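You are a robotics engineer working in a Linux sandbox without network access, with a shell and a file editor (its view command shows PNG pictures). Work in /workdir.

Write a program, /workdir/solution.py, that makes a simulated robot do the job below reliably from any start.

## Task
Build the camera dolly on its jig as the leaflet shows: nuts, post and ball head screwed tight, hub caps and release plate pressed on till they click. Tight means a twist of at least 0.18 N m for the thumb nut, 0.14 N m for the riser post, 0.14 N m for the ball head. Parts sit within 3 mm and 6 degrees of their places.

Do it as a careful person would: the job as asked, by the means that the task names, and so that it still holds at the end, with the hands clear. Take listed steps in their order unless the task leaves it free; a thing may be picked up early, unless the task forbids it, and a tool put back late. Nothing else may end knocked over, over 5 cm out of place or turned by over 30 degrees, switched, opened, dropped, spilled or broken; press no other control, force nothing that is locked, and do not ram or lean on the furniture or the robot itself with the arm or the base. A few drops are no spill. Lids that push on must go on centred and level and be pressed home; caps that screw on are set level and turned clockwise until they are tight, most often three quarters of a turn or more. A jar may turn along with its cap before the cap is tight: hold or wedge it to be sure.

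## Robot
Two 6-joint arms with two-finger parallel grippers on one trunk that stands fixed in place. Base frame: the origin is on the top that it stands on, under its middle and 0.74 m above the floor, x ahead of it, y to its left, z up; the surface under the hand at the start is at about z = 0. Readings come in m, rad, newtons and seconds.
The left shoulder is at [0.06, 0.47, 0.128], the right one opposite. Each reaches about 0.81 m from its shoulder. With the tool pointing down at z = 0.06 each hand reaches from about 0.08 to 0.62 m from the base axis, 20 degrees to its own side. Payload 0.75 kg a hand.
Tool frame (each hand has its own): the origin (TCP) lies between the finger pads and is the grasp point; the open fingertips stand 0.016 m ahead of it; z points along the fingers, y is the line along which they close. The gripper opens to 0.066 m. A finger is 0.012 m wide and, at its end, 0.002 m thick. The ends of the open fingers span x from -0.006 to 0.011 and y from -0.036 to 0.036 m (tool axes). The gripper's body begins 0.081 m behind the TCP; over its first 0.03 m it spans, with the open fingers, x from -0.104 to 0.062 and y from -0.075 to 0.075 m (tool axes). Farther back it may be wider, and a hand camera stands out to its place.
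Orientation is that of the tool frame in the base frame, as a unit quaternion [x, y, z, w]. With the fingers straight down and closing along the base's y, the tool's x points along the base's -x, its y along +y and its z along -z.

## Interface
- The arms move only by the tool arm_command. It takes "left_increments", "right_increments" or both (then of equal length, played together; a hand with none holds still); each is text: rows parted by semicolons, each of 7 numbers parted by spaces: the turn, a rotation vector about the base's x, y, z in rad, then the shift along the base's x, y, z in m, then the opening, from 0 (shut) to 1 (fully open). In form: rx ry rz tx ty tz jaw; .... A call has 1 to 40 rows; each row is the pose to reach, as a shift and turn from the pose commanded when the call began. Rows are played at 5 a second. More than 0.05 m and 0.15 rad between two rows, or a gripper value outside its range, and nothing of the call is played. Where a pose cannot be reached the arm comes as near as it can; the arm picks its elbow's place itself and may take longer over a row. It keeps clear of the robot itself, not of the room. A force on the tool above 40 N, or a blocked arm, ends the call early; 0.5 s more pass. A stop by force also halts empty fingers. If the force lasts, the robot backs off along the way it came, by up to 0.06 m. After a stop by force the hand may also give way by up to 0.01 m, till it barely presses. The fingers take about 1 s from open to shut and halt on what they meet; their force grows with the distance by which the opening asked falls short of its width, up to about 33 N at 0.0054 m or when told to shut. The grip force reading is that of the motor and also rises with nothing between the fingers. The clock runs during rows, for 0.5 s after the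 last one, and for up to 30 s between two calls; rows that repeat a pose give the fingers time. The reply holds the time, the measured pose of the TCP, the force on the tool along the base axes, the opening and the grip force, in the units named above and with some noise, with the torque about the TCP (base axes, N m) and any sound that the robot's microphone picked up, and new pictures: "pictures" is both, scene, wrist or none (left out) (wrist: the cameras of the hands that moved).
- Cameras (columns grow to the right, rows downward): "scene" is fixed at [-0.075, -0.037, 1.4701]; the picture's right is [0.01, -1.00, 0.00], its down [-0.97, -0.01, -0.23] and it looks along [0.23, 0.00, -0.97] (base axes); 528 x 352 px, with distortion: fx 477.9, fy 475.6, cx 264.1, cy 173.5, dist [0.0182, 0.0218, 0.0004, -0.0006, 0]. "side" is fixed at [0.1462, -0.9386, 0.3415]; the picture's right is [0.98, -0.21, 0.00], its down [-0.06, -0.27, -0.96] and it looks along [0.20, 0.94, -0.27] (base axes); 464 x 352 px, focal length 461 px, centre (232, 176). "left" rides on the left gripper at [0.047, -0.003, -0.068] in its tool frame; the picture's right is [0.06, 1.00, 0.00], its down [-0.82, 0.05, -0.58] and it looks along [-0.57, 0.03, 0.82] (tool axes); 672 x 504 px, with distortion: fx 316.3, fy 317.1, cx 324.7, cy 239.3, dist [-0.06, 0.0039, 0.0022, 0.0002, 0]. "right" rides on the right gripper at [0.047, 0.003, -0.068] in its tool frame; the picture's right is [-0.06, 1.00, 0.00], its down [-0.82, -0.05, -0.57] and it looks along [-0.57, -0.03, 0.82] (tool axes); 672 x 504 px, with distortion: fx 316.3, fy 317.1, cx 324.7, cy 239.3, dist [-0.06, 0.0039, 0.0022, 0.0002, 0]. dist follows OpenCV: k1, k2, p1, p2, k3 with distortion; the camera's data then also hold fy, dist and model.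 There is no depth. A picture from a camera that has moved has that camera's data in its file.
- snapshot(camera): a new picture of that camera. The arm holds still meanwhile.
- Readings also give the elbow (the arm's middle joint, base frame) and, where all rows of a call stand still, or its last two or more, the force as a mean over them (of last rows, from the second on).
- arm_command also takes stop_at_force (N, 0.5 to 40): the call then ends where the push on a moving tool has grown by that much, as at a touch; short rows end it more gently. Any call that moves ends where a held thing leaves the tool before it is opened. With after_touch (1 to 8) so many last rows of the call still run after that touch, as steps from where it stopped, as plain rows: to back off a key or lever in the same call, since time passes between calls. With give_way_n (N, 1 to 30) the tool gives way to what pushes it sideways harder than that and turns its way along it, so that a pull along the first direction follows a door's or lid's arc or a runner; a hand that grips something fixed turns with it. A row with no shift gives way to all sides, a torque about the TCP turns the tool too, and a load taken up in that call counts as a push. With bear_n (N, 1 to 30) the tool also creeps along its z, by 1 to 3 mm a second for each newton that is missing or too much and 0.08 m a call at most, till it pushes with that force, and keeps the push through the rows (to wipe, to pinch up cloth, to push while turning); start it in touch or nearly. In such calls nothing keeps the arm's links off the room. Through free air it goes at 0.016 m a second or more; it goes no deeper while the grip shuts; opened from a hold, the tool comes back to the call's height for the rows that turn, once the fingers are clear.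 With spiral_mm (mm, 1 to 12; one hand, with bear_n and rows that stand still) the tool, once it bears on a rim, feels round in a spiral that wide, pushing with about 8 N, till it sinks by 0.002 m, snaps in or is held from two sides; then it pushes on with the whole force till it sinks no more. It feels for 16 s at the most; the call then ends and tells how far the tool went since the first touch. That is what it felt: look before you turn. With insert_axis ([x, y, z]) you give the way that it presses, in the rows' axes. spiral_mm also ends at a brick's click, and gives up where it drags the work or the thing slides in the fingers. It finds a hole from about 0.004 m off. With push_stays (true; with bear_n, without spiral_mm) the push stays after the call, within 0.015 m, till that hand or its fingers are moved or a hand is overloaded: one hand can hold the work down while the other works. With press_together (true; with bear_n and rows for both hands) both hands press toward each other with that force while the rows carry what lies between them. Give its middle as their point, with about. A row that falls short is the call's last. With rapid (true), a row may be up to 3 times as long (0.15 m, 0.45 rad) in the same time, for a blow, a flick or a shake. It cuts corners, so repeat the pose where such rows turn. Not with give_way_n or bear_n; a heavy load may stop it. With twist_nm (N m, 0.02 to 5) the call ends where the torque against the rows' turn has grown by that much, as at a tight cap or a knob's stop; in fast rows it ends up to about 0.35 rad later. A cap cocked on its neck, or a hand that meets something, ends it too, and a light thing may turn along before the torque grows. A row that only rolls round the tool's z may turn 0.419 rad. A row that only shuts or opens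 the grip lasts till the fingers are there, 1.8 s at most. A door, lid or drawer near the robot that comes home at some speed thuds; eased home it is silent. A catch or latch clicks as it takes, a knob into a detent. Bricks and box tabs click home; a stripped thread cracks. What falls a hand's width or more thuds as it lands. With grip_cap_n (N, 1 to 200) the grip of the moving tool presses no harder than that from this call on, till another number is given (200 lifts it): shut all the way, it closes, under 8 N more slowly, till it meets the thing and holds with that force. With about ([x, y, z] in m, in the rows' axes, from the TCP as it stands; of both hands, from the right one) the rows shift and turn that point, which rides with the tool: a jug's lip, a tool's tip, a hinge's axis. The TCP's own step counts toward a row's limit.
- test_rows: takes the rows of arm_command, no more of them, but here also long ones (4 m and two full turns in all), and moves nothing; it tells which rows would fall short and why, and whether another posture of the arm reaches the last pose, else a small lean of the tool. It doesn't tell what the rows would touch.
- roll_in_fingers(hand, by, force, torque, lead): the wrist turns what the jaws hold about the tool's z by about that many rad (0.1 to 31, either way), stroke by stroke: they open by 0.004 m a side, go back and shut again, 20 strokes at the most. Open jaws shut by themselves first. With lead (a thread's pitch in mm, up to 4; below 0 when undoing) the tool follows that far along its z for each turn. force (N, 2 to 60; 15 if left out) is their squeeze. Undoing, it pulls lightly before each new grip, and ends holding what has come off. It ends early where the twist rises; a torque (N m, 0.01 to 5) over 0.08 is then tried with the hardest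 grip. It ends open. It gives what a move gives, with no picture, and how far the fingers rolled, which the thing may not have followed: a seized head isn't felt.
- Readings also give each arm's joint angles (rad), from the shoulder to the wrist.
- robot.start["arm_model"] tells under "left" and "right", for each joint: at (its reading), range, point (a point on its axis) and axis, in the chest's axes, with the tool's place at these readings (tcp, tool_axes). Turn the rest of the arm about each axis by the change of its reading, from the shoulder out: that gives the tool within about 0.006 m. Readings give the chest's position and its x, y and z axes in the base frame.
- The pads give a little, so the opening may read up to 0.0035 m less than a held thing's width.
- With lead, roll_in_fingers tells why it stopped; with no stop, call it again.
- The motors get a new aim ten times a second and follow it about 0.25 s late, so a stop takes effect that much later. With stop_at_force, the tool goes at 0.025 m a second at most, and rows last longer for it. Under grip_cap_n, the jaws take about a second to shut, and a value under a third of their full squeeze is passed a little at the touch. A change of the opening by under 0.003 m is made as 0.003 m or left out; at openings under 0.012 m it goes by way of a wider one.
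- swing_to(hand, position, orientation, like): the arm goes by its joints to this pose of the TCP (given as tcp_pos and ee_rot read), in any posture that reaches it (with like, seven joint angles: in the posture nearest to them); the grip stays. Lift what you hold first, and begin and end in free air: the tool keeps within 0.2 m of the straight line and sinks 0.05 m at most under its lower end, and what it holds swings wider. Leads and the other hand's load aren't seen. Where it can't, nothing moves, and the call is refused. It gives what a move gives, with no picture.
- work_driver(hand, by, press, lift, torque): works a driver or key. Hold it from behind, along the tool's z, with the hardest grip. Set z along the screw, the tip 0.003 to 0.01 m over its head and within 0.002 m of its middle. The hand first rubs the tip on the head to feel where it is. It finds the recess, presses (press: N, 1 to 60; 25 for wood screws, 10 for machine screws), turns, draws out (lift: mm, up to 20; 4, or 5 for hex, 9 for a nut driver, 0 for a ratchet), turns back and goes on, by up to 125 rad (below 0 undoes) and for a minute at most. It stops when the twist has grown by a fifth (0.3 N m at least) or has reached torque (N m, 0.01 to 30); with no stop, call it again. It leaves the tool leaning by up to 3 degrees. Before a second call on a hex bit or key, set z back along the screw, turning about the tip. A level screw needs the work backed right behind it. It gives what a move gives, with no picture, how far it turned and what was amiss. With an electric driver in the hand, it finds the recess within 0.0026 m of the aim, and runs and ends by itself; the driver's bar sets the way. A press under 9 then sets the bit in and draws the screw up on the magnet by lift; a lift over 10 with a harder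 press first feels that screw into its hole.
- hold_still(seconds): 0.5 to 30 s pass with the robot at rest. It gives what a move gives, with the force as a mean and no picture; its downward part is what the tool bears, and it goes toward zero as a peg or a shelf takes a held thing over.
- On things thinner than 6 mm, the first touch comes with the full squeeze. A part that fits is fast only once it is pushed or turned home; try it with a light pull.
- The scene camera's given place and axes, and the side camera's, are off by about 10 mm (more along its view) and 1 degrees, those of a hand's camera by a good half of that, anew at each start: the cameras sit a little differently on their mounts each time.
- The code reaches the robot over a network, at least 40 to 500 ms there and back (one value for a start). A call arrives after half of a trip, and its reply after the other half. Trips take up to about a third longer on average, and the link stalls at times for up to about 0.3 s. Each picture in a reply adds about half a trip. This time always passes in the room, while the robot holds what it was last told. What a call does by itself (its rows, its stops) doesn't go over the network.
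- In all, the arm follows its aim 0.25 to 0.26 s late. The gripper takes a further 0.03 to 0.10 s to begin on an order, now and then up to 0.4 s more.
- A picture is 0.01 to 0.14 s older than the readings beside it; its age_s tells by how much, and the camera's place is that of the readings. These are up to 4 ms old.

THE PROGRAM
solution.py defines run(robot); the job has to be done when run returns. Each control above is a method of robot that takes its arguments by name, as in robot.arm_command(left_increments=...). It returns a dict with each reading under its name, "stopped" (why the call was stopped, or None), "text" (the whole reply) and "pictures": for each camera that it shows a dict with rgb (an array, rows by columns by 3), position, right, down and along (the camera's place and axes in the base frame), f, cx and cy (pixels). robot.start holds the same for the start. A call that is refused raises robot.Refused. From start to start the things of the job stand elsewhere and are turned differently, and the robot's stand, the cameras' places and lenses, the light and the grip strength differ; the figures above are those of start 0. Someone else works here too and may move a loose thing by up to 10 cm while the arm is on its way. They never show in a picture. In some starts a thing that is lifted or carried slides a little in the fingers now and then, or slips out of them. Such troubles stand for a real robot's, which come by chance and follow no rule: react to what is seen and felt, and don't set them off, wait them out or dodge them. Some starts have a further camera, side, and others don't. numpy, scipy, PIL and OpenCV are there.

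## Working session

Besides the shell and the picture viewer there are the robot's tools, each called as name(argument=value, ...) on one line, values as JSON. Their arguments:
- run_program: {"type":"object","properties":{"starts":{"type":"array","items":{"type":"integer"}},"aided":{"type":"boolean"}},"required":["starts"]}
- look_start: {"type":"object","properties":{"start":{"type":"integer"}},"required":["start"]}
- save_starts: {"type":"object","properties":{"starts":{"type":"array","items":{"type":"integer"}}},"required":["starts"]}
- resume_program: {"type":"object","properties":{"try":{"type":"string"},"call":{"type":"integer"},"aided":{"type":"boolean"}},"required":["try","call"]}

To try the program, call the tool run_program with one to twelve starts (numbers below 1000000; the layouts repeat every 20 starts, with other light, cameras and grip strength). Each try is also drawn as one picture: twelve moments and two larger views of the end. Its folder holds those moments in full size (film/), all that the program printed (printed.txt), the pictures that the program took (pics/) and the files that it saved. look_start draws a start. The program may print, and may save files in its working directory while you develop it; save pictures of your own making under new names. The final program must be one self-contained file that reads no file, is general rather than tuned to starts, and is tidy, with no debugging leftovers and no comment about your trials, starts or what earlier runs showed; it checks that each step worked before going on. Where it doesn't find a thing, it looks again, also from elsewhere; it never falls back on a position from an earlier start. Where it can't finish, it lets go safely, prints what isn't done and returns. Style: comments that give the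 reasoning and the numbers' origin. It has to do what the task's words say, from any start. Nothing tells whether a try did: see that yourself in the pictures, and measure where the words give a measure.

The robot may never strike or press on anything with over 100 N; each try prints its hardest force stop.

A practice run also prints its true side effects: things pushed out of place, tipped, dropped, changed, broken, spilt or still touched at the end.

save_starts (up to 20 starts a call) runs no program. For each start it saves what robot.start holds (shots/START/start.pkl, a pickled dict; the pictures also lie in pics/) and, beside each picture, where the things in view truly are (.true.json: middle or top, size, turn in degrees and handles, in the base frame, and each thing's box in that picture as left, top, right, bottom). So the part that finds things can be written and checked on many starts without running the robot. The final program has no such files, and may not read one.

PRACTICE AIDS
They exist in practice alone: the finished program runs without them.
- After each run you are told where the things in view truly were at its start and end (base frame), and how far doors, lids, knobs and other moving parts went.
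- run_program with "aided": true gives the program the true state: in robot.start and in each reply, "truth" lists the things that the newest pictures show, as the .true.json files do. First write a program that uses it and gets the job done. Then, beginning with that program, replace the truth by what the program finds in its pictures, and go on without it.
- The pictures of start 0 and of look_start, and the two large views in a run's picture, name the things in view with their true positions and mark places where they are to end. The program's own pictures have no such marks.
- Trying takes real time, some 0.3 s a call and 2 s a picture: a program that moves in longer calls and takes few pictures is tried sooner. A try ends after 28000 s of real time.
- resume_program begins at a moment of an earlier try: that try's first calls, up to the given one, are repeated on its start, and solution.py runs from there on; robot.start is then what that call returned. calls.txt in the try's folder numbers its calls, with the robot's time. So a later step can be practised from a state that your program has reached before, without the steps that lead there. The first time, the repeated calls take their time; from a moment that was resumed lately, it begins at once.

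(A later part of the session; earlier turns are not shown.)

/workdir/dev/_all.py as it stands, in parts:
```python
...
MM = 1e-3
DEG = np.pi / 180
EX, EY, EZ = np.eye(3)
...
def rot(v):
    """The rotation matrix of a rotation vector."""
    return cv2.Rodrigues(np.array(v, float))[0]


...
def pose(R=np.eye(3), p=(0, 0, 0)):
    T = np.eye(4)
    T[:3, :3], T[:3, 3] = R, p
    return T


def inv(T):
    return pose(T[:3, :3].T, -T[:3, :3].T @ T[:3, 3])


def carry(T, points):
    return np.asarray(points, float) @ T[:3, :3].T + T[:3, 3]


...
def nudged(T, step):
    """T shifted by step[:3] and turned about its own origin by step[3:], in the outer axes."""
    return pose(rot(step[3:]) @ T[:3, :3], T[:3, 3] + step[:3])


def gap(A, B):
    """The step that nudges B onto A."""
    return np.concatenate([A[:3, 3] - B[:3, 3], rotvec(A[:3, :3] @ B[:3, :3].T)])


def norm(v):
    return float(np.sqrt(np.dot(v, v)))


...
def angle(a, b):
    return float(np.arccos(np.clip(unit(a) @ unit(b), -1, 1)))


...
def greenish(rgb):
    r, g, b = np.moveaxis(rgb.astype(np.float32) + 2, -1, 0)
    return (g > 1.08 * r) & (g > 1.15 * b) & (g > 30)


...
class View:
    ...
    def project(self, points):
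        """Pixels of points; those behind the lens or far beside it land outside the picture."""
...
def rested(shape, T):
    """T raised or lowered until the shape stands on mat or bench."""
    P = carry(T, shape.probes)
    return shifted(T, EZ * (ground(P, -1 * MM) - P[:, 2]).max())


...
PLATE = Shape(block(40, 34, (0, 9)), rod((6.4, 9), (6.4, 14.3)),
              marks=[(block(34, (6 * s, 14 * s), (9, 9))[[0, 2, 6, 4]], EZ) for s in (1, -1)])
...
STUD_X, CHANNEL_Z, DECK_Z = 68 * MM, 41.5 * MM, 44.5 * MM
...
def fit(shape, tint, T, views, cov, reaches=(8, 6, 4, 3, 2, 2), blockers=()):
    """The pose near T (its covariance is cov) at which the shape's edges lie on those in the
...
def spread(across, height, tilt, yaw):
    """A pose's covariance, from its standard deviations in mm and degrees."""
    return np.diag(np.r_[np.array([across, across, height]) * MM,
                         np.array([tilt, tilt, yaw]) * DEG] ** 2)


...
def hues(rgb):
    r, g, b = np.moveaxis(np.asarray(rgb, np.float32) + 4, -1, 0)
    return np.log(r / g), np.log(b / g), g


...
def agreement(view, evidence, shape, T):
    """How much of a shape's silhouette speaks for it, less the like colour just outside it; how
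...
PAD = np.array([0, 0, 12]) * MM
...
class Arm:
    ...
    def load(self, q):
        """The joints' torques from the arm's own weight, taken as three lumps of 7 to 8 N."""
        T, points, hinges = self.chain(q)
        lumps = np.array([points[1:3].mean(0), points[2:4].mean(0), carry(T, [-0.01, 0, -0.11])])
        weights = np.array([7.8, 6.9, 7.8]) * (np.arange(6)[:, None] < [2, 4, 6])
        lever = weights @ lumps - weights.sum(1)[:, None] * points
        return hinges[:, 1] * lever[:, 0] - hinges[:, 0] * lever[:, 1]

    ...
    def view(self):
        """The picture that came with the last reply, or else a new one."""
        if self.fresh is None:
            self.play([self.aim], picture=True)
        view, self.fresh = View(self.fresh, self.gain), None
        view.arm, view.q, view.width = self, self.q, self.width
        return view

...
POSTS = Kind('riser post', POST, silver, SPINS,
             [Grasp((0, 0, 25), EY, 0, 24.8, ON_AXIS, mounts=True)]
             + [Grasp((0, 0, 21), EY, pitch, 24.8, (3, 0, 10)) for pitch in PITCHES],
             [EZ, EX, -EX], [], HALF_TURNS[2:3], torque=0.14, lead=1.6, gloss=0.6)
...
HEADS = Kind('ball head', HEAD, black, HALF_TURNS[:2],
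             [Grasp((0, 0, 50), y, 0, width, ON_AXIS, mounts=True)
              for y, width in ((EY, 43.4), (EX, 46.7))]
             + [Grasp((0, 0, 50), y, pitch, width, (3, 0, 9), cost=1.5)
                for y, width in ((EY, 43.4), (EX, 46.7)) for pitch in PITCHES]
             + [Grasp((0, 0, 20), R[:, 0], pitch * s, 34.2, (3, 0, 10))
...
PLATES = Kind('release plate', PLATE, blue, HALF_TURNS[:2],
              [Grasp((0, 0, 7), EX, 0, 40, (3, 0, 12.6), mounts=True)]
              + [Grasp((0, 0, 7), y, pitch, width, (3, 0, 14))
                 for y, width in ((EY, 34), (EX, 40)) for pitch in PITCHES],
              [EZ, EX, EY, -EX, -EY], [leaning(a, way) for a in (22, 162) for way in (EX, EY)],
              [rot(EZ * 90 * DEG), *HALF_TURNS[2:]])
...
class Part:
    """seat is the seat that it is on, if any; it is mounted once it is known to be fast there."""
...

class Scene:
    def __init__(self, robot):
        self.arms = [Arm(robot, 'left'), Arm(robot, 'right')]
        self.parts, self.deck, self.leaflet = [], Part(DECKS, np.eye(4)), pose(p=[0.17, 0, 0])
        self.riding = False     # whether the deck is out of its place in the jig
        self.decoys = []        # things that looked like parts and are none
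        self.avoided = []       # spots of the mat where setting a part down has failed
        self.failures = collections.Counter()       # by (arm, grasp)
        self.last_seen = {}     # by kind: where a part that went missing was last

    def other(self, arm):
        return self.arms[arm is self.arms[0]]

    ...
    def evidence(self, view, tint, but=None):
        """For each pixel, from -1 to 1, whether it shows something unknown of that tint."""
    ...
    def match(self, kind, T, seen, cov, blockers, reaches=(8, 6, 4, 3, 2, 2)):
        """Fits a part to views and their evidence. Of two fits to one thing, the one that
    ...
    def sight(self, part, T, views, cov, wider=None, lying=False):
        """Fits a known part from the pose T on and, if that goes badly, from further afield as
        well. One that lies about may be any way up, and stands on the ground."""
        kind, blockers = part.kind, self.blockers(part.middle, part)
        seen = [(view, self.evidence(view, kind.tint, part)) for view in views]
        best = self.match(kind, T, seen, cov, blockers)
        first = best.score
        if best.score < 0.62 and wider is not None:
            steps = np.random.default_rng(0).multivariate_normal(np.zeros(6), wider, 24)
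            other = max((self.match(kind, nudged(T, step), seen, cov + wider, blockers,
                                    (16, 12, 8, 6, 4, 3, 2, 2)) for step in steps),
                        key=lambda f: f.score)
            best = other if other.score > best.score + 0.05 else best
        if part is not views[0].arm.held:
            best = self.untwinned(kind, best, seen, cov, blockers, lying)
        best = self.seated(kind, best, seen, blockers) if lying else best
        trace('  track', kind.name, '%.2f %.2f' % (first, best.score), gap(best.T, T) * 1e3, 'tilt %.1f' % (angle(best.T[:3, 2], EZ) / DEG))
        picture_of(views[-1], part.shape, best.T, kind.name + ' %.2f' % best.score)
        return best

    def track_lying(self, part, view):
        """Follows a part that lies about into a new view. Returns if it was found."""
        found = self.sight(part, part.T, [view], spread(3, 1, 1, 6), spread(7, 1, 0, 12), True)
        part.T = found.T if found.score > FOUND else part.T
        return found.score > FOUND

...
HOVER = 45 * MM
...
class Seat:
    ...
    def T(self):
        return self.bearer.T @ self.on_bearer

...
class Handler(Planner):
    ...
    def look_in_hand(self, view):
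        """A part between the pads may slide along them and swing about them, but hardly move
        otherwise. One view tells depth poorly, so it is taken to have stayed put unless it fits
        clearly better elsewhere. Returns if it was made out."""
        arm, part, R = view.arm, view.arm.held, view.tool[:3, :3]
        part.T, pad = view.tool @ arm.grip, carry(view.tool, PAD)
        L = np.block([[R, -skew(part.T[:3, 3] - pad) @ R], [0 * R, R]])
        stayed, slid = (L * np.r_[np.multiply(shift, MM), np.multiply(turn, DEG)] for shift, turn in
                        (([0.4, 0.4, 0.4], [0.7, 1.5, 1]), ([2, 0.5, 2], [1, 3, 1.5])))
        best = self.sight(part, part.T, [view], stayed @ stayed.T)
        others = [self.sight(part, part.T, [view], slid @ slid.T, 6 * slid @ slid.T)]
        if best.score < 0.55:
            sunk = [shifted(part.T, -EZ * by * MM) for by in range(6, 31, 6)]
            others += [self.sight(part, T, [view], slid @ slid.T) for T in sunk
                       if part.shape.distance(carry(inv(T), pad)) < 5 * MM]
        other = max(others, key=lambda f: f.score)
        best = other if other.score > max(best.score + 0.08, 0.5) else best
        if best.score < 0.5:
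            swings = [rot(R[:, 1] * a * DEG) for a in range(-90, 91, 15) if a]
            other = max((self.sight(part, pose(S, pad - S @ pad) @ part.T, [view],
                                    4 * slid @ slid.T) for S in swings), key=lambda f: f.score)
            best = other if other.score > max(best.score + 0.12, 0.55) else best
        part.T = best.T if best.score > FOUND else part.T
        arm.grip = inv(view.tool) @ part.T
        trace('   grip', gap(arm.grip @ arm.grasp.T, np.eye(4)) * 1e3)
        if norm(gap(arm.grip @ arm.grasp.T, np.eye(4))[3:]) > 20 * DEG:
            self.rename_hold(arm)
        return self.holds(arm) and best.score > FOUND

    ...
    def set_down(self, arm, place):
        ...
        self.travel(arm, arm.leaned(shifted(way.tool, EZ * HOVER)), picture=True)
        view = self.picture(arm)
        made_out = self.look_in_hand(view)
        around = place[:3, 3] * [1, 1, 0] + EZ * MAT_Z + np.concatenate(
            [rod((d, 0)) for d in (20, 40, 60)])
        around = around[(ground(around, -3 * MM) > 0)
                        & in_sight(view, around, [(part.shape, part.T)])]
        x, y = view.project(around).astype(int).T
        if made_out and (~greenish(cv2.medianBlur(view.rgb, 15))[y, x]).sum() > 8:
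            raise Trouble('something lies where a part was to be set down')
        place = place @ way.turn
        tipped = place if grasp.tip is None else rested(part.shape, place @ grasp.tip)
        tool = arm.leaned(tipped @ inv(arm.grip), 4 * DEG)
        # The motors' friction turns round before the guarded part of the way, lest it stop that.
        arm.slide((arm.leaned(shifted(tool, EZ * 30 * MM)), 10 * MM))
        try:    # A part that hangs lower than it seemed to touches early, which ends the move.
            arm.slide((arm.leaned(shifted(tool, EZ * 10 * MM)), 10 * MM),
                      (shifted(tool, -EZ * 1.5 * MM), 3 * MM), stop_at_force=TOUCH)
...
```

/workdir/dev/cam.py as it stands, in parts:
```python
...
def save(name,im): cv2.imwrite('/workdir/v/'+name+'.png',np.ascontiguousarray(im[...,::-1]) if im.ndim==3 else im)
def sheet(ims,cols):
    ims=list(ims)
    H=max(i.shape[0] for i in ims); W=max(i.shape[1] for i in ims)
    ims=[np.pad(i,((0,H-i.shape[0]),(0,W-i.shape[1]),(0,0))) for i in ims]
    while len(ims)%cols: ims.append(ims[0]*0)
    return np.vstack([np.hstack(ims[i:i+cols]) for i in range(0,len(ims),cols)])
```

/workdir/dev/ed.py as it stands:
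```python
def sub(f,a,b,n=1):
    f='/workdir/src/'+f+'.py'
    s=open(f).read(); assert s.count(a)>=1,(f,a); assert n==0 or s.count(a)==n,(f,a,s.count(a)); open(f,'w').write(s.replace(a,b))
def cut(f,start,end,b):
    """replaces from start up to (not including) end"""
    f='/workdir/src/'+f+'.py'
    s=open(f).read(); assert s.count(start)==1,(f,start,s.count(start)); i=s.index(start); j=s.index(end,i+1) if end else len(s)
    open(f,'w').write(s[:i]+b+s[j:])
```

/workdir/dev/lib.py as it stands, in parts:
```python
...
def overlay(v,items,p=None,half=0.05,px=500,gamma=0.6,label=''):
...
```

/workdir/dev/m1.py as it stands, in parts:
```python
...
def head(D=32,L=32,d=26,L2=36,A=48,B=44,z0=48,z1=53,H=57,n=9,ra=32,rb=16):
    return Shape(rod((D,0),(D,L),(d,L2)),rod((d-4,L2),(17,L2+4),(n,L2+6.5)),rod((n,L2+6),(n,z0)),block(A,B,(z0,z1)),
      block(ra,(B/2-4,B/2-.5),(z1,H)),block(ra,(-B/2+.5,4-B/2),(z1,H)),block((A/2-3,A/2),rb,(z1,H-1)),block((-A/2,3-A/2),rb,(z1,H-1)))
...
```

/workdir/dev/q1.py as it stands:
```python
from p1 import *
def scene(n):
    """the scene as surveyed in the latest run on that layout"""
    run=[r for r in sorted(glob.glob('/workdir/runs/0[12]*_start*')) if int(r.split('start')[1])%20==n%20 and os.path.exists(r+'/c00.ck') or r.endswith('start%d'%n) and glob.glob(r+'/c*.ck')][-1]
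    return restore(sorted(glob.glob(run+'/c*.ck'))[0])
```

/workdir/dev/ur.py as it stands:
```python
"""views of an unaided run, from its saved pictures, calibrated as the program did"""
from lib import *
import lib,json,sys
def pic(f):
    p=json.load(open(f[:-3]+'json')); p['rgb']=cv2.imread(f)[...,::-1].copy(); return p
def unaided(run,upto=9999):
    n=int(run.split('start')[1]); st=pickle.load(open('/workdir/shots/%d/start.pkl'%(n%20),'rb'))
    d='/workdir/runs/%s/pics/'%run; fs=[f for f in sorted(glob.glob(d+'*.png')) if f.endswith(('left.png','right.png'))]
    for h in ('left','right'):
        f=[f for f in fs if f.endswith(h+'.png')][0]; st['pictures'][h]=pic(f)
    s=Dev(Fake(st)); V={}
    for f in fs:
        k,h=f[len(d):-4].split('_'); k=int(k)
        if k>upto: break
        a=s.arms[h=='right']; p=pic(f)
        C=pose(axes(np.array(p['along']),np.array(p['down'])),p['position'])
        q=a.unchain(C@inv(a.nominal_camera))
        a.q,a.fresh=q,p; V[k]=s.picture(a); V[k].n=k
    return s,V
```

```bash
cd /workdir/dev; cat > z6.py <<'E'
from ur import *
from q1 import scene
lib.trace=lambda *a: print(*a) if 'twin' not in a[0] else None
arms,V=pickle.load(open('/tmp/u66.pkl','rb'))
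s=scene(6); s.arms=arms; a=arms[1]
for v in V.values(): v.width=38.8*MM; v.robot=[]
V[552].width=50*MM
plate=Part(PLATES,rested(PLATE,pose(rot(EZ*152*DEG),[-0.063,-0.272,0])))
post=Part(POSTS,pose(p=EZ*DECK_Z)); head=Part(HEADS,pose(rot(EZ*90*DEG),EZ*0.0805)); post.mounted=head.mounted=True
s.parts=[plate,post,head]
s.track_lying(plate,V[552])
ims=[overlay(V[552],[(PLATE,plate.T)],plate.middle,0.04,400,label=552)]
tool=V[552].tool@pose(p=EZ*HOVER)
g,turn=min(((g,t) for g in PLATES.grasps for t in PLATES.turns),key=lambda h:norm(gap(plate.T@h[1]@h[0].T,tool)[3:]))
print(gap(plate.T@turn@g.T,tool)*1e3,g.width,angle(g.T[:3,2],-EZ)/DEG)
a.held,a.grasp,a.grip=plate,g,inv(g.T); a.width=38.8*MM
for k in (557,559,561,565,567):
    v=V[k]; a.q=v.q; print('--',k)
    try: print(s.look_in_hand(v))
    except Trouble as e: print(e)
    ims.append(overlay(v,[(PLATE,v.tool@a.grip)],carry(v.tool,PAD),0.04,400,label=k))
save('a',sheet(ims,3))
E
python3 z6.py | cut -c1-130
```

```text
  track release plate 0.73 0.73 [ 0.84 -0.40  0.08 -0.77 -0.46 -4.88] tilt 0.1
[ 0.83  1.26 -0.61  7.07  8.22 -0.39] 0.034 45.000000000114596
-- 557
  track release plate 0.57 0.57 [-0.39 -0.26 -0.32 -5.15  6.36 -5.49] tilt 0.8
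  track release plate 0.56 0.67 [  -1.58   -1.75   -7.90 -264.60  257.65  -23.06] tilt 20.0
   grip [  1.03   0.00   7.92  19.73 369.16  16.24]
the release plate has swung round in the fingers
-- 559
  track release plate 0.59 0.59 [-0.36  0.38 -0.39  2.38 -1.92 -0.22] tilt 96.3
  track release plate 0.60 0.60 [-0.72  0.78 -3.91 -1.81  1.95 -0.07] tilt 96.3
   grip [  4.65   0.06   6.90  18.91 107.69  11.97]
False
-- 561
  track release plate 0.59 0.59 [-0.03  0.08 -0.39  0.10 -1.11  0.41] tilt 96.2
  track release plate 0.60 0.60 [-0.35  0.35 -2.99 -3.90  2.97  0.96] tilt 96.2
   grip [  4.54   0.10   7.27  18.42 106.97  11.16]
False
-- 565
  track release plate 0.60 0.60 [-0.02 -0.10 -0.20 -2.10 -1.09 -2.45] tilt 96.4
  track release plate 0.61 0.70 [   2.14   -1.18    1.02  -91.51 -151.02    6.88] tilt 106.1
   grip [  4.44  -0.16   9.68  56.20 278.86  27.11]
False
-- 567
  track release plate 0.59 0.59 [-0.00 -0.12 -0.26 -5.32 -6.03  0.71] tilt 105.6
  track release plate 0.59 0.67 [  0.04   0.61  -1.44  19.91 -20.58  -8.67] tilt 106.0
   grip [  4.07  -0.02  11.12  28.21 278.77  16.27]
False
```

View /workdir/v/a.png

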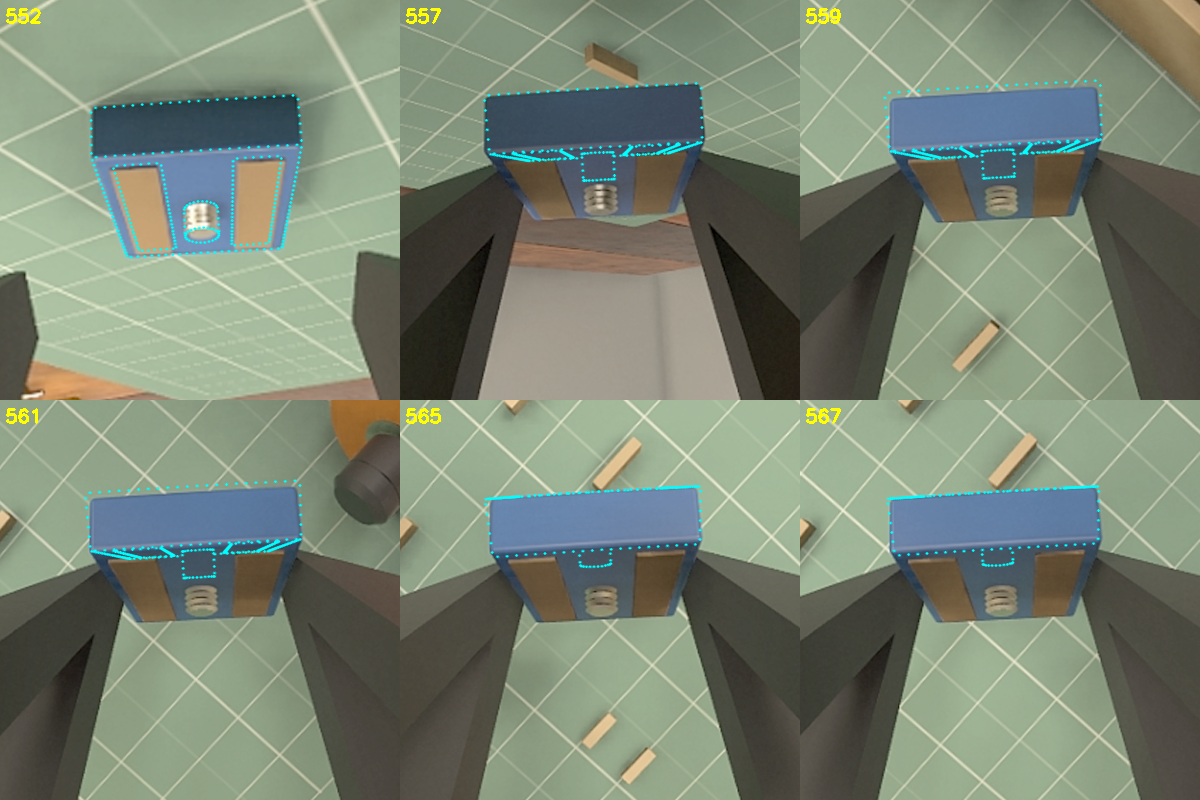

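```bash
cd /workdir/dev; PYTHONPATH=. python3 - <<'E'
from ed import *
sub('g_scene','''

class Scene:
''','''

def bettered(best, others, margin, least=0.0):
    """A fit, or the best of the others that score clearly higher. A pose that shows little of a
    part (edge on, say) can score well on a piece of it, so they must also weigh more."""
    return max((f for f in others if f.score > max(best.score + margin, least)
                and f.weight > best.weight), key=lambda f: f.score, default=best)


class Scene:
''')
sub('g_scene','''            other = max((self.match(kind, nudged(T, step), seen, cov + wider, blockers,
                                    (16, 12, 8, 6, 4, 3, 2, 2)) for step in steps),
                        key=lambda f: f.score)
            best = other if other.score > best.score + 0.05 else best
''','''            best = bettered(best, (self.match(kind, nudged(T, step), seen, cov + wider, blockers,
                                              (16, 12, 8, 6, 4, 3, 2, 2)) for step in steps), 0.05)
''')
sub('i_build','''        other = max(others, key=lambda f: f.score)
        best = other if other.score > max(best.score + 0.08, 0.5) else best
''','''        best = bettered(best, others, 0.08, 0.5)
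''')
sub('i_build','''            other = max((self.sight(part, pose(S, pad - S @ pad) @ part.T, [view],
                                    4 * slid @ slid.T) for S in swings), key=lambda f: f.score)
            best = other if other.score > max(best.score + 0.12, 0.55) else best
''','''            best = bettered(best, (self.sight(part, pose(S, pad - S @ pad) @ part.T, [view],
                                              4 * slid @ slid.T) for S in swings), 0.12, 0.55)
''')
sub('i_build','''        if made_out and (~greenish(cv2.medianBlur(view.rgb, 15))[y, x]).sum() > 8:
''','''        # If spot after spot seems taken, what shows there is the part in hand.
        if (made_out and len(self.avoided) < 4
                and (~greenish(cv2.medianBlur(view.rgb, 15))[y, x]).sum() > 8):
''')
E
sed -i 's/38\.8/32.8/g' z6.py; echo OLD; SRC=/workdir/src_025 python3 z6.py | cut -c1-130 | head -12; echo NEW; python3 z6.py | cut -c1-130; cat rec.py
```

```text
OLD
  track release plate 0.73 0.73 [ 0.84 -0.40  0.08 -0.77 -0.46 -4.88] tilt 0.1
[ 0.83  1.26 -0.61  7.07  8.22 -0.39] 0.034 45.000000000114596
-- 557
  track release plate 0.56 0.56 [-0.41 -0.34 -0.28 -5.15  6.23 -7.94] tilt 0.8
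  track release plate 0.54 0.67 [  -1.65   -1.70   -7.91 -264.31  259.25  -20.01] tilt 20.0
   grip [  1.03   0.04   7.93  16.60 370.10  15.10]
the release plate has swung round in the fingers
-- 559
  track release plate 0.59 0.59 [-0.38  0.35 -0.42  1.48 -2.32  0.52] tilt 96.3
  track release plate 0.61 0.61 [-0.77  0.74 -4.01 -2.84  2.27  0.78] tilt 96.3
   grip [  4.64   0.07   6.92  16.37 107.70  10.83]
True
NEW
  track release plate 0.73 0.73 [ 0.84 -0.40  0.08 -0.77 -0.46 -4.88] tilt 0.1
[ 0.83  1.26 -0.61  7.07  8.22 -0.39] 0.034 45.000000000114596
-- 557
  track release plate 0.56 0.56 [-0.41 -0.34 -0.28 -5.15  6.23 -7.94] tilt 0.8
  track release plate 0.54 0.67 [  -1.65   -1.70   -7.91 -264.31  259.25  -20.01] tilt 20.0
   grip [  1.03   0.04   7.93  16.60 370.10  15.10]
the release plate has swung round in the fingers
-- 559
  track release plate 0.59 0.59 [-0.38  0.35 -0.42  1.48 -2.32  0.52] tilt 96.3
  track release plate 0.61 0.61 [-0.77  0.74 -4.01 -2.84  2.27  0.78] tilt 96.3
   grip [  4.64   0.07   6.92  16.37 107.70  10.83]
True
-- 561
  track release plate 0.59 0.59 [-0.06  0.06 -0.38 -1.22  0.18  0.48] tilt 96.2
  track release plate 0.60 0.60 [-0.37  0.37 -3.26 -5.61  3.61  1.11] tilt 96.2
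   grip [  4.54   0.10   7.28  17.46 106.97  10.98]
True
-- 565
  track release plate 0.61 0.61 [-0.01 -0.08 -0.21 -1.49 -1.86 -2.11] tilt 96.4
  track release plate 0.61 0.71 [   2.18   -1.16    0.92  -88.17 -154.03    8.04] tilt 106.1
   grip [  4.40  -0.15   9.79  59.63 278.66  28.50]
True
-- 567
  track release plate 0.58 0.58 [-0.02 -0.12 -0.24 -4.53 -5.65  0.22] tilt 105.6
  track release plate 0.66 0.66 [-0.53  0.33 -2.04 -3.51  2.75  2.67] tilt 106.0
   grip [  4.32  -0.25   9.87  58.97 271.46  28.01]
True
import pickle, time, copy
class Rec:
    """Wraps the robot and logs every call."""
    cap=1e9
    def __init__(s,robot):
        s.r=robot; s.start=robot.start; s.Refused=robot.Refused; s.f=open('log.pkl','wb'); s.n=0
        s.put('start',{},robot.start,0)
    def put(s,name,kw,o,dt):
        pickle.dump((s.n,name,kw,o,dt,time.time()),s.f); s.f.flush(); s.n+=1; s.t=o.get('t',0)
    def note(s,**kw):
        pickle.dump((s.n,'note',kw,None,0,time.time()),s.f); s.f.flush()
    def __getattr__(s,name):
        def call(**kw):
            if s.t>s.cap: raise StopIteration
            t=time.time(); o=getattr(s.r,name)(**kw); s.put(name,kw,o,time.time()-t); return o
        return call
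def load(path):
    out=[]
    with open(path,'rb') as f:
        while True:
            try: out.append(pickle.load(f))
            except (EOFError,pickle.UnpicklingError): return out
```

```bash
cd /workdir/dev; cat > z7.py <<'E'
exec(open('z6.py').read().split('for k in (557')[0])
for k in (557,559,565):
    v=V[k]; seen=[(v,s.evidence(v,blue,plate))]; T0=v.tool@inv(g.T); R=v.tool[:3,:3]
    Tw=v.tool@nudged(inv(g.T)@g.T,[0.001,0,0.0079,0.017,0.37,0.015])@inv(g.T)
    for T in (T0,Tw):
        T,e,l=fit(PLATE,blue,T,[v],spread(1,1,2,2)); pro,told,area=agreement(*seen[0],PLATE,T)
        m=s.match(PLATES,T,seen,spread(.5,.5,1,1),[])
        print(k,'edges %.2f len %.0f pro %.0f told %.0f area %.0f score %.2f w %.1f'%(e,l,pro,told,area,m.score,m.weight))
        ims.append(overlay(v,[(PLATE,T)],carry(v.tool,PAD),0.04,400,label=k))
    c=v.project(carry(v.tool,PAD)).astype(int); e=seen[0][1][c[1]-100:c[1]+100,c[0]-100:c[0]+100]
    ims.append(cv2.resize(np.uint8(127+127*e),(400,400))[...,None].repeat(3,2))
save('a',sheet(ims[1:],3))
E
python3 z7.py | cut -c1-130
```

```text
  track release plate 0.73 0.73 [ 0.84 -0.40  0.08 -0.77 -0.46 -4.88] tilt 0.1
[ 0.83  1.26 -0.61  7.07  8.22 -0.39] 0.034 45.000000000114596
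557 edges 0.41 len 185 pro 7926 told 10428 area 12243 score 0.57 w 18.7
557 edges 0.54 len 141 pro 6648 told 7221 area 7389 score 0.70 w 32.1
559 edges 0.48 len 193 pro 8096 told 10952 area 12721 score 0.60 w 28.7
559 edges 0.41 len 142 pro 6242 told 7199 area 7337 score 0.60 w 16.5
565 edges 0.48 len 193 pro 7994 told 11015 area 12721 score 0.59 w 26.1
565 edges 0.40 len 141 pro 6197 told 7019 area 7201 score 0.60 w 16.8
```

View /workdir/v/a.png

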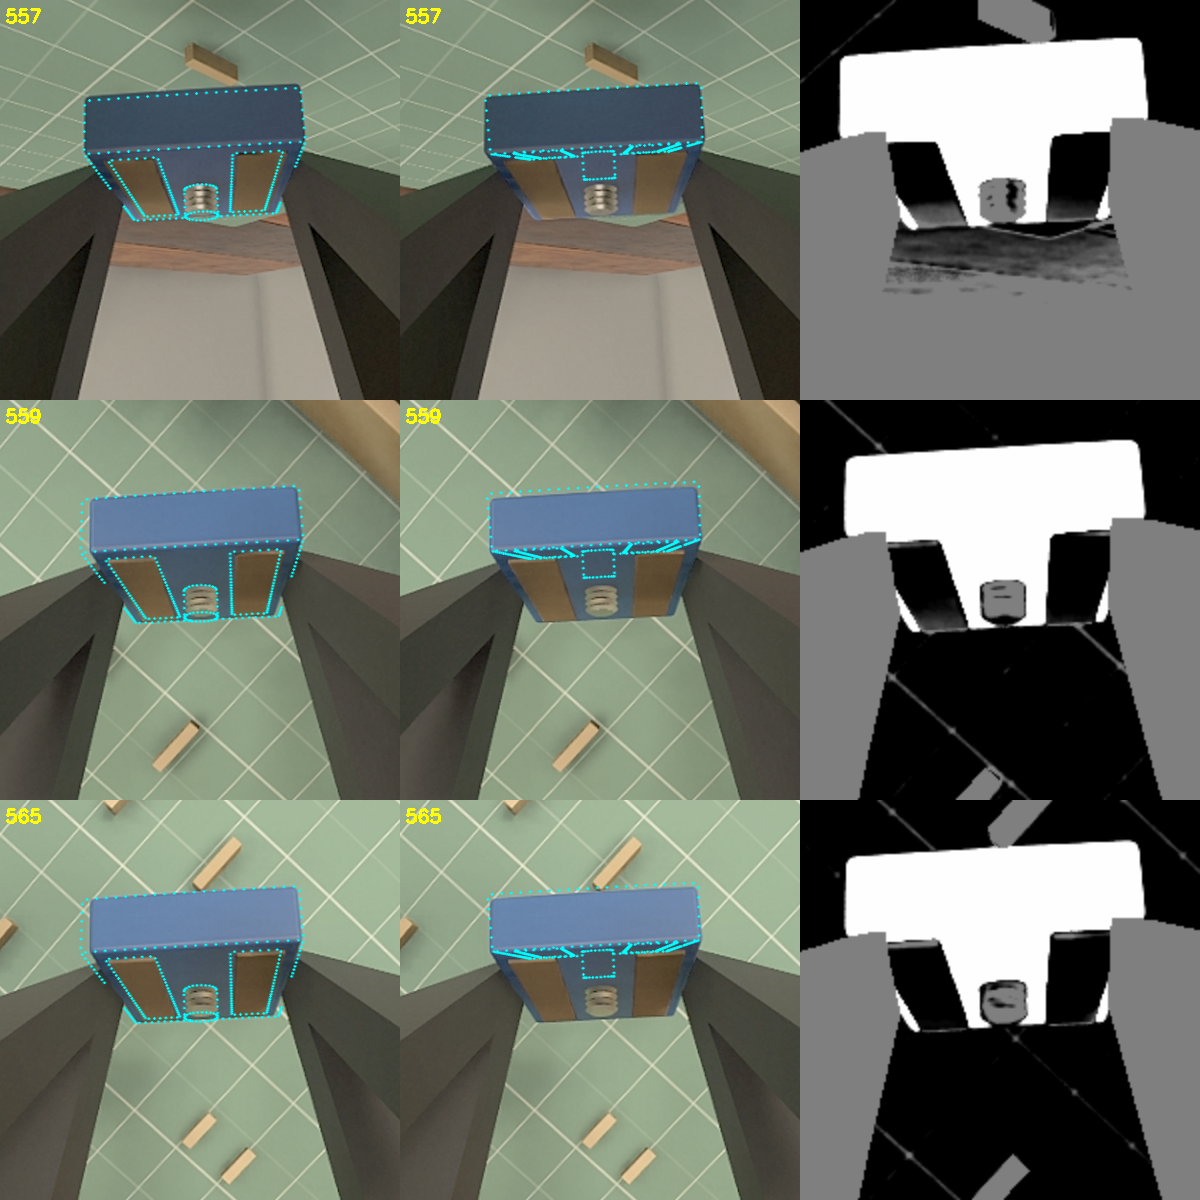

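```bash
cd /workdir/dev; cat > z8.py <<'E'
exec(open('z6.py').read().split('for k in (557')[0])
for k in (552,557,559,565):
    v=V[k]; T=plate.T if k==552 else v.tool@inv(g.T)
    for p in ([0,10,9],[0,-10,9],[10,10,9],[-10,-10,9]):
        x,y=v.project(carry(T,np.array(p)*MM)).astype(int); print(k,v.smooth[y,x],np.array(hues(v.smooth[y,x])),end=' | ')
    print()
E
python3 z8.py | cut -c1-190
```

```text
  track release plate 0.73 0.73 [ 0.84 -0.40  0.08 -0.77 -0.46 -4.88] tilt 0.1
[ 0.83  1.26 -0.61  7.07  8.22 -0.39] 0.034 45.000000000114596
552 [166 120  70] [  0.32  -0.52 124.00] | 552 [159 114  67] [  0.32  -0.51 118.00] | 552 [160 115  67] [  0.32  -0.52 119.00] | 552 [164 118  69] [  0.32  -0.51 122.00] | 
557 [59 43 25] [ 0.29 -0.48 47.00] | 557 [57 40 23] [ 0.33 -0.49 44.00] | 557 [69 50 28] [ 0.30 -0.52 54.00] | 557 [48 34 19] [ 0.31 -0.50 38.00] | 
559 [47 32 16] [ 0.35 -0.59 36.00] | 559 [61 44 24] [ 0.30 -0.54 48.00] | 559 [63 45 23] [ 0.31 -0.60 49.00] | 559 [54 38 20] [ 0.32 -0.56 42.00] | 
565 [48 33 18] [ 0.34 -0.52 37.00] | 565 [55 39 21] [ 0.32 -0.54 43.00] | 565 [55 39 20] [ 0.32 -0.58 43.00] | 565 [55 39 21] [ 0.32 -0.54 43.00] | 
```

```bash
cd /workdir; ls; ls src; diff -r src src_025 | head -120
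```

```text
dev
pics
runs
shots
solution.py
src
src_015
src_016
src_019
src_020
src_021
src_022
src_023
src_025
start0
v
a_head.py
b_view.py
c_shape.py
d_fit.py
e_arm.py
f_kind.py
g_scene.py
h_plan.py
i_build.py
diff -r src/g_scene.py src_025/g_scene.py
17,23d16
< def bettered(best, others, margin, least=0.0):
<     """A fit, or the best of the others that score clearly higher. A pose that shows little of a
<     part (edge on, say) can score well on a piece of it, so they must also weigh more."""
<     return max((f for f in others if f.score > max(best.score + margin, least)
<                 and f.weight > best.weight), key=lambda f: f.score, default=best)
< 
< 
300,301c293,296
<             best = bettered(best, (self.match(kind, nudged(T, step), seen, cov + wider, blockers,
<                                               (16, 12, 8, 6, 4, 3, 2, 2)) for step in steps), 0.05)
---
>             other = max((self.match(kind, nudged(T, step), seen, cov + wider, blockers,
>                                     (16, 12, 8, 6, 4, 3, 2, 2)) for step in steps),
>                         key=lambda f: f.score)
>             best = other if other.score > best.score + 0.05 else best
diff -r src/i_build.py src_025/i_build.py
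43c43,44
<         best = bettered(best, others, 0.08, 0.5)
---
>         other = max(others, key=lambda f: f.score)
>         best = other if other.score > max(best.score + 0.08, 0.5) else best
46,47c47,49
<             best = bettered(best, (self.sight(part, pose(S, pad - S @ pad) @ part.T, [view],
<                                               4 * slid @ slid.T) for S in swings), 0.12, 0.55)
---
>             other = max((self.sight(part, pose(S, pad - S @ pad) @ part.T, [view],
>                                     4 * slid @ slid.T) for S in swings), key=lambda f: f.score)
>             best = other if other.score > max(best.score + 0.12, 0.55) else best
176,178c178
<         # If spot after spot seems taken, what shows there is the part in hand.
<         if (made_out and len(self.avoided) < 4
<                 and (~greenish(cv2.medianBlur(view.rgb, 15))[y, x]).sum() > 8):
---
>         if made_out and (~greenish(cv2.medianBlur(view.rgb, 15))[y, x]).sum() > 8:
```

```bash
cd /workdir; cat src/d_fit.py
```

```text
# ---------------------------------------------------------------------------------------------
# Fitting a shape to pictures
# ---------------------------------------------------------------------------------------------

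FIELD_OF_VIEW = np.float32([[1, 1], [-1, 1], [-1, -1], [1, -1]]) * np.float32([1.45, 1.15])


def in_sight(view, points, blockers=()):
    """Which points lie in the picture, clear of the fingers and of the (shape, pose) given."""
    pixels = view.project(points)
    seen = np.all((pixels > 3) & (pixels < np.array(view.rgb.shape[1::-1]) - 4), axis=1)
    for shape, T in [*fingers(view.tool, view.width - 0.4 * MM), *blockers]:
        back = inv(T)
        seen[seen] = ~shape.hides(carry(back, points[seen]), carry(back, view.T[:3, 3]))
    return seen


def edge_pull(view, shape, tint, T, reach, blockers):
    """For each edge point in sight: how many pixels away the likeliest edge in the picture lies,
    that distance's slope by the pose, the edge's strength (0 to 1) and the point's weight."""
    i, outward = shape.contour(carry(inv(T), view.T[:3, 3]))
    P = carry(T, shape.points[i])
    seen = in_sight(view, P, blockers)
    if seen.sum() < 4:
        return np.zeros(0), np.zeros((0, 6)), np.zeros(0), np.zeros(0)
    i, outward, P = i[seen], outward[seen] @ T[:3, :3].T, P[seen]
    at = view.project(P)
    slope = (view.project(P[:, None] + 1e-4 * np.eye(3)) - at[:, None]) * 1e4
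    along = np.einsum('ij,ijk->ik', shape.stretch[i] @ T[:3, :3].T, slope)
    length = np.linalg.norm(along, axis=1)
    n = along[:, ::-1] * [-1, 1] / (length[:, None] + 1e-9)
    slope = np.einsum('ijk,ik->ij', slope, n)
    flip = np.where((slope * outward).sum(1) < 0, -1, 1)[:, None]
    n, slope = n * flip, slope * flip
    s = np.arange(-2 * reach - 4, 2 * reach + 5) / 2
    xy = (at[:, None] + n[:, None] * s[:, None]).astype(np.float32)
    line = cv2.remap(view.smooth, xy[..., 0], xy[..., 1], cv2.INTER_LINEAR,
                     borderMode=cv2.BORDER_REPLICATE).astype(np.float32) + 12
    change = line[:, 2:] - line[:, :-2]
    change = 2 * change - change.mean(2, keepdims=True)     # hue counts double: shadows lack it
    g = np.linalg.norm(change, axis=2) / line.mean((1, 2))[:, None]
    before, g, after = g[:, 2:-4], g[:, 3:-3], g[:, 4:-2]
    strength = g ** 2 / (g ** 2 + 0.12 ** 2) * ((g >= before) & (g > after))
    own = tint(line - 12)
    inner, outer = own[:, :-8], own[:, 8:]
    strength *= 0.2 + 0.8 * np.where(outward.any(1)[:, None], inner, np.maximum(inner, outer))
    best = np.arange(len(i)), (strength * np.exp(-(s[4:-4] / (0.7 * reach)) ** 2)).argmax(1)
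    crest = (after - before)[best] / (np.abs(2 * g - before - after)[best] + 1e-6)
    return (s[4:-4][best[1]] + 0.25 * np.clip(crest, -1, 1),
            np.c_[slope, np.cross(P - T[:3, 3], slope)], strength[best], np.minimum(length / 4, 1))


def fit(shape, tint, T, views, cov, reaches=(8, 6, 4, 3, 2, 2), blockers=()):
    """The pose near T (its covariance is cov) at which the shape's edges lie on those in the
    pictures, the share of them that do, and how much edge was in sight."""
    start, prior = T, np.linalg.inv(cov)
    for reach in reaches:
        pulls = [edge_pull(view, shape, tint, T, reach, blockers) for view in views]
        r, J, strength, weight = (np.concatenate(x) for x in zip(*pulls))
        w = weight * strength / (1 + (r / (0.4 * reach)) ** 2) / (0.4 * reach) ** 2
        T = nudged(T, np.linalg.solve(J.T @ (J * w[:, None]) + prior,
                                      J.T @ (w * r) + prior @ gap(start, T)))
    return T, weight @ (strength * np.exp(-r ** 2 / 2)) / (weight.sum() + 1e-6), weight.sum()


def spread(across, height, tilt, yaw):
    """A pose's covariance, from its standard deviations in mm and degrees."""
    return np.diag(np.r_[np.array([across, across, height]) * MM,
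                         np.array([tilt, tilt, yaw]) * DEG] ** 2)


# Tints tell from 0 to 1 how like a part's colour each pixel is. They go by the logarithms of
# red over green and blue over green, which light and shade change little: the mat has about
# (-0.2, -0.3), metal and black things (0.07, -0.15), the bench (0.7, -0.4 to -1.5).

def hues(rgb):
    r, g, b = np.moveaxis(np.asarray(rgb, np.float32) + 4, -1, 0)
    return np.log(r / g), np.log(b / g), g


def above(x, limit, width):
    return np.clip(0.5 + (x - limit) / width, 0, 1)


def silver(rgb):
    a, b, level = hues(rgb)
    return (above(a, -0.05, 0.08) * above(-a, -0.27, 0.1) * above(b, -0.42, 0.1)
            * above(level, 42, 20))


def black(rgb):
    """Glossy black takes on the mat's green, but stays far darker than the mat in shade."""
    a, b, level = hues(rgb)
    return (np.maximum(above(a, -0.07, 0.1), above(-level, -42, 14)) * above(-a, -0.33, 0.15)
            * above(-level, -100, 30))


def red(rgb):
    a, b, level = hues(rgb)
    return above(a + 1.5 * b, 0.15, 0.2) * above(a, 0.35, 0.1) * above(a + np.log(level), 4, 0.3)


def orange(rgb):
    a, b, level = hues(rgb)
    return above(a, 0.35, 0.15) * above(-b, 0.5, 0.15) * above(level, 35, 15)


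def blue(rgb):
    """The plate is blue. The tan of its pads, like that of glare on the bench, tells nothing."""
    a, b, level = hues(rgb)
    tan = above(a, -0.06, 0.06) * above(-a, -0.45, 0.08) * above(level, 60, 20)
    return np.maximum(above(b - a, -0.03, 0.1) * above(b, -0.07, 0.1), 0.5 * tan)


def outline(view, corners):
    """The pixels round what the picture shows of a convex solid that may reach far beyond it,
    or behind the lens: it is cut off at the lens and round the field of view."""
    P = carry(inv(view.T), corners)
    a, b = P[P[:, 2] > MM], P[P[:, 2] <= MM, None]
    P = np.r_[a, (a + (b - a) * (a[:, 2:] - MM) / (a - b)[..., 2:]).reshape(-1, 3)]
    ring = cv2.intersectConvexConvex(cv2.convexHull(np.float32(P[:, :2] / P[:, 2:])),
                                     FIELD_OF_VIEW)[1] if len(P) > 2 else None
    if ring is None:
        return None
    ring = np.linspace(ring, np.roll(ring, -1, 0), 5, False, axis=1).reshape(-1, 2)
    return view.project(carry(view.T, np.c_[ring, np.ones(len(ring))]))


def silhouette(view, things, size=None, corner=0, scale=1):
    """A mask of what those (shape, pose) cover in the picture, or in a scaled patch of it."""
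    mask = np.zeros(size or view.rgb.shape[:2], np.uint8)
    for shape, T in things:
        for solid in shape.solids:
            corners = carry(T, solid)
            ring = view.project(corners)
            if np.all((ring > 0) & (ring < view.rgb.shape[1::-1])):
                ring = cv2.convexHull(np.float32(ring))
            else:
                ring = outline(view, corners)
            if ring is not None:
                cv2.fillPoly(mask, [np.int32((ring - corner) * scale * 16)], 1, shift=4)
    return mask


def grown(mask, by):
    return cv2.dilate(mask, np.ones((2 * by + 1, 2 * by + 1), np.uint8))


def agreement(view, evidence, shape, T):
    """How much of a shape's silhouette speaks for it, less the like colour just outside it; how
    much of it tells either way; and its whole area. All are in pixels."""
    inside = silhouette(view, [(shape, T)])
    x, y, w, h = cv2.boundingRect(inside)
    patch = np.s_[max(y - 8, 0):y + h + 8, max(x - 8, 0):x + w + 8]
    inside, evidence = inside[patch], evidence[patch]
    rim = grown(inside, 2 + max(w, h) // 30) - grown(inside, 1)
    pro, told = np.maximum(evidence, 0), np.abs(evidence)
    return (pro * inside).sum() - (pro * rim).sum(), (told * inside).sum(), inside.sum()
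```

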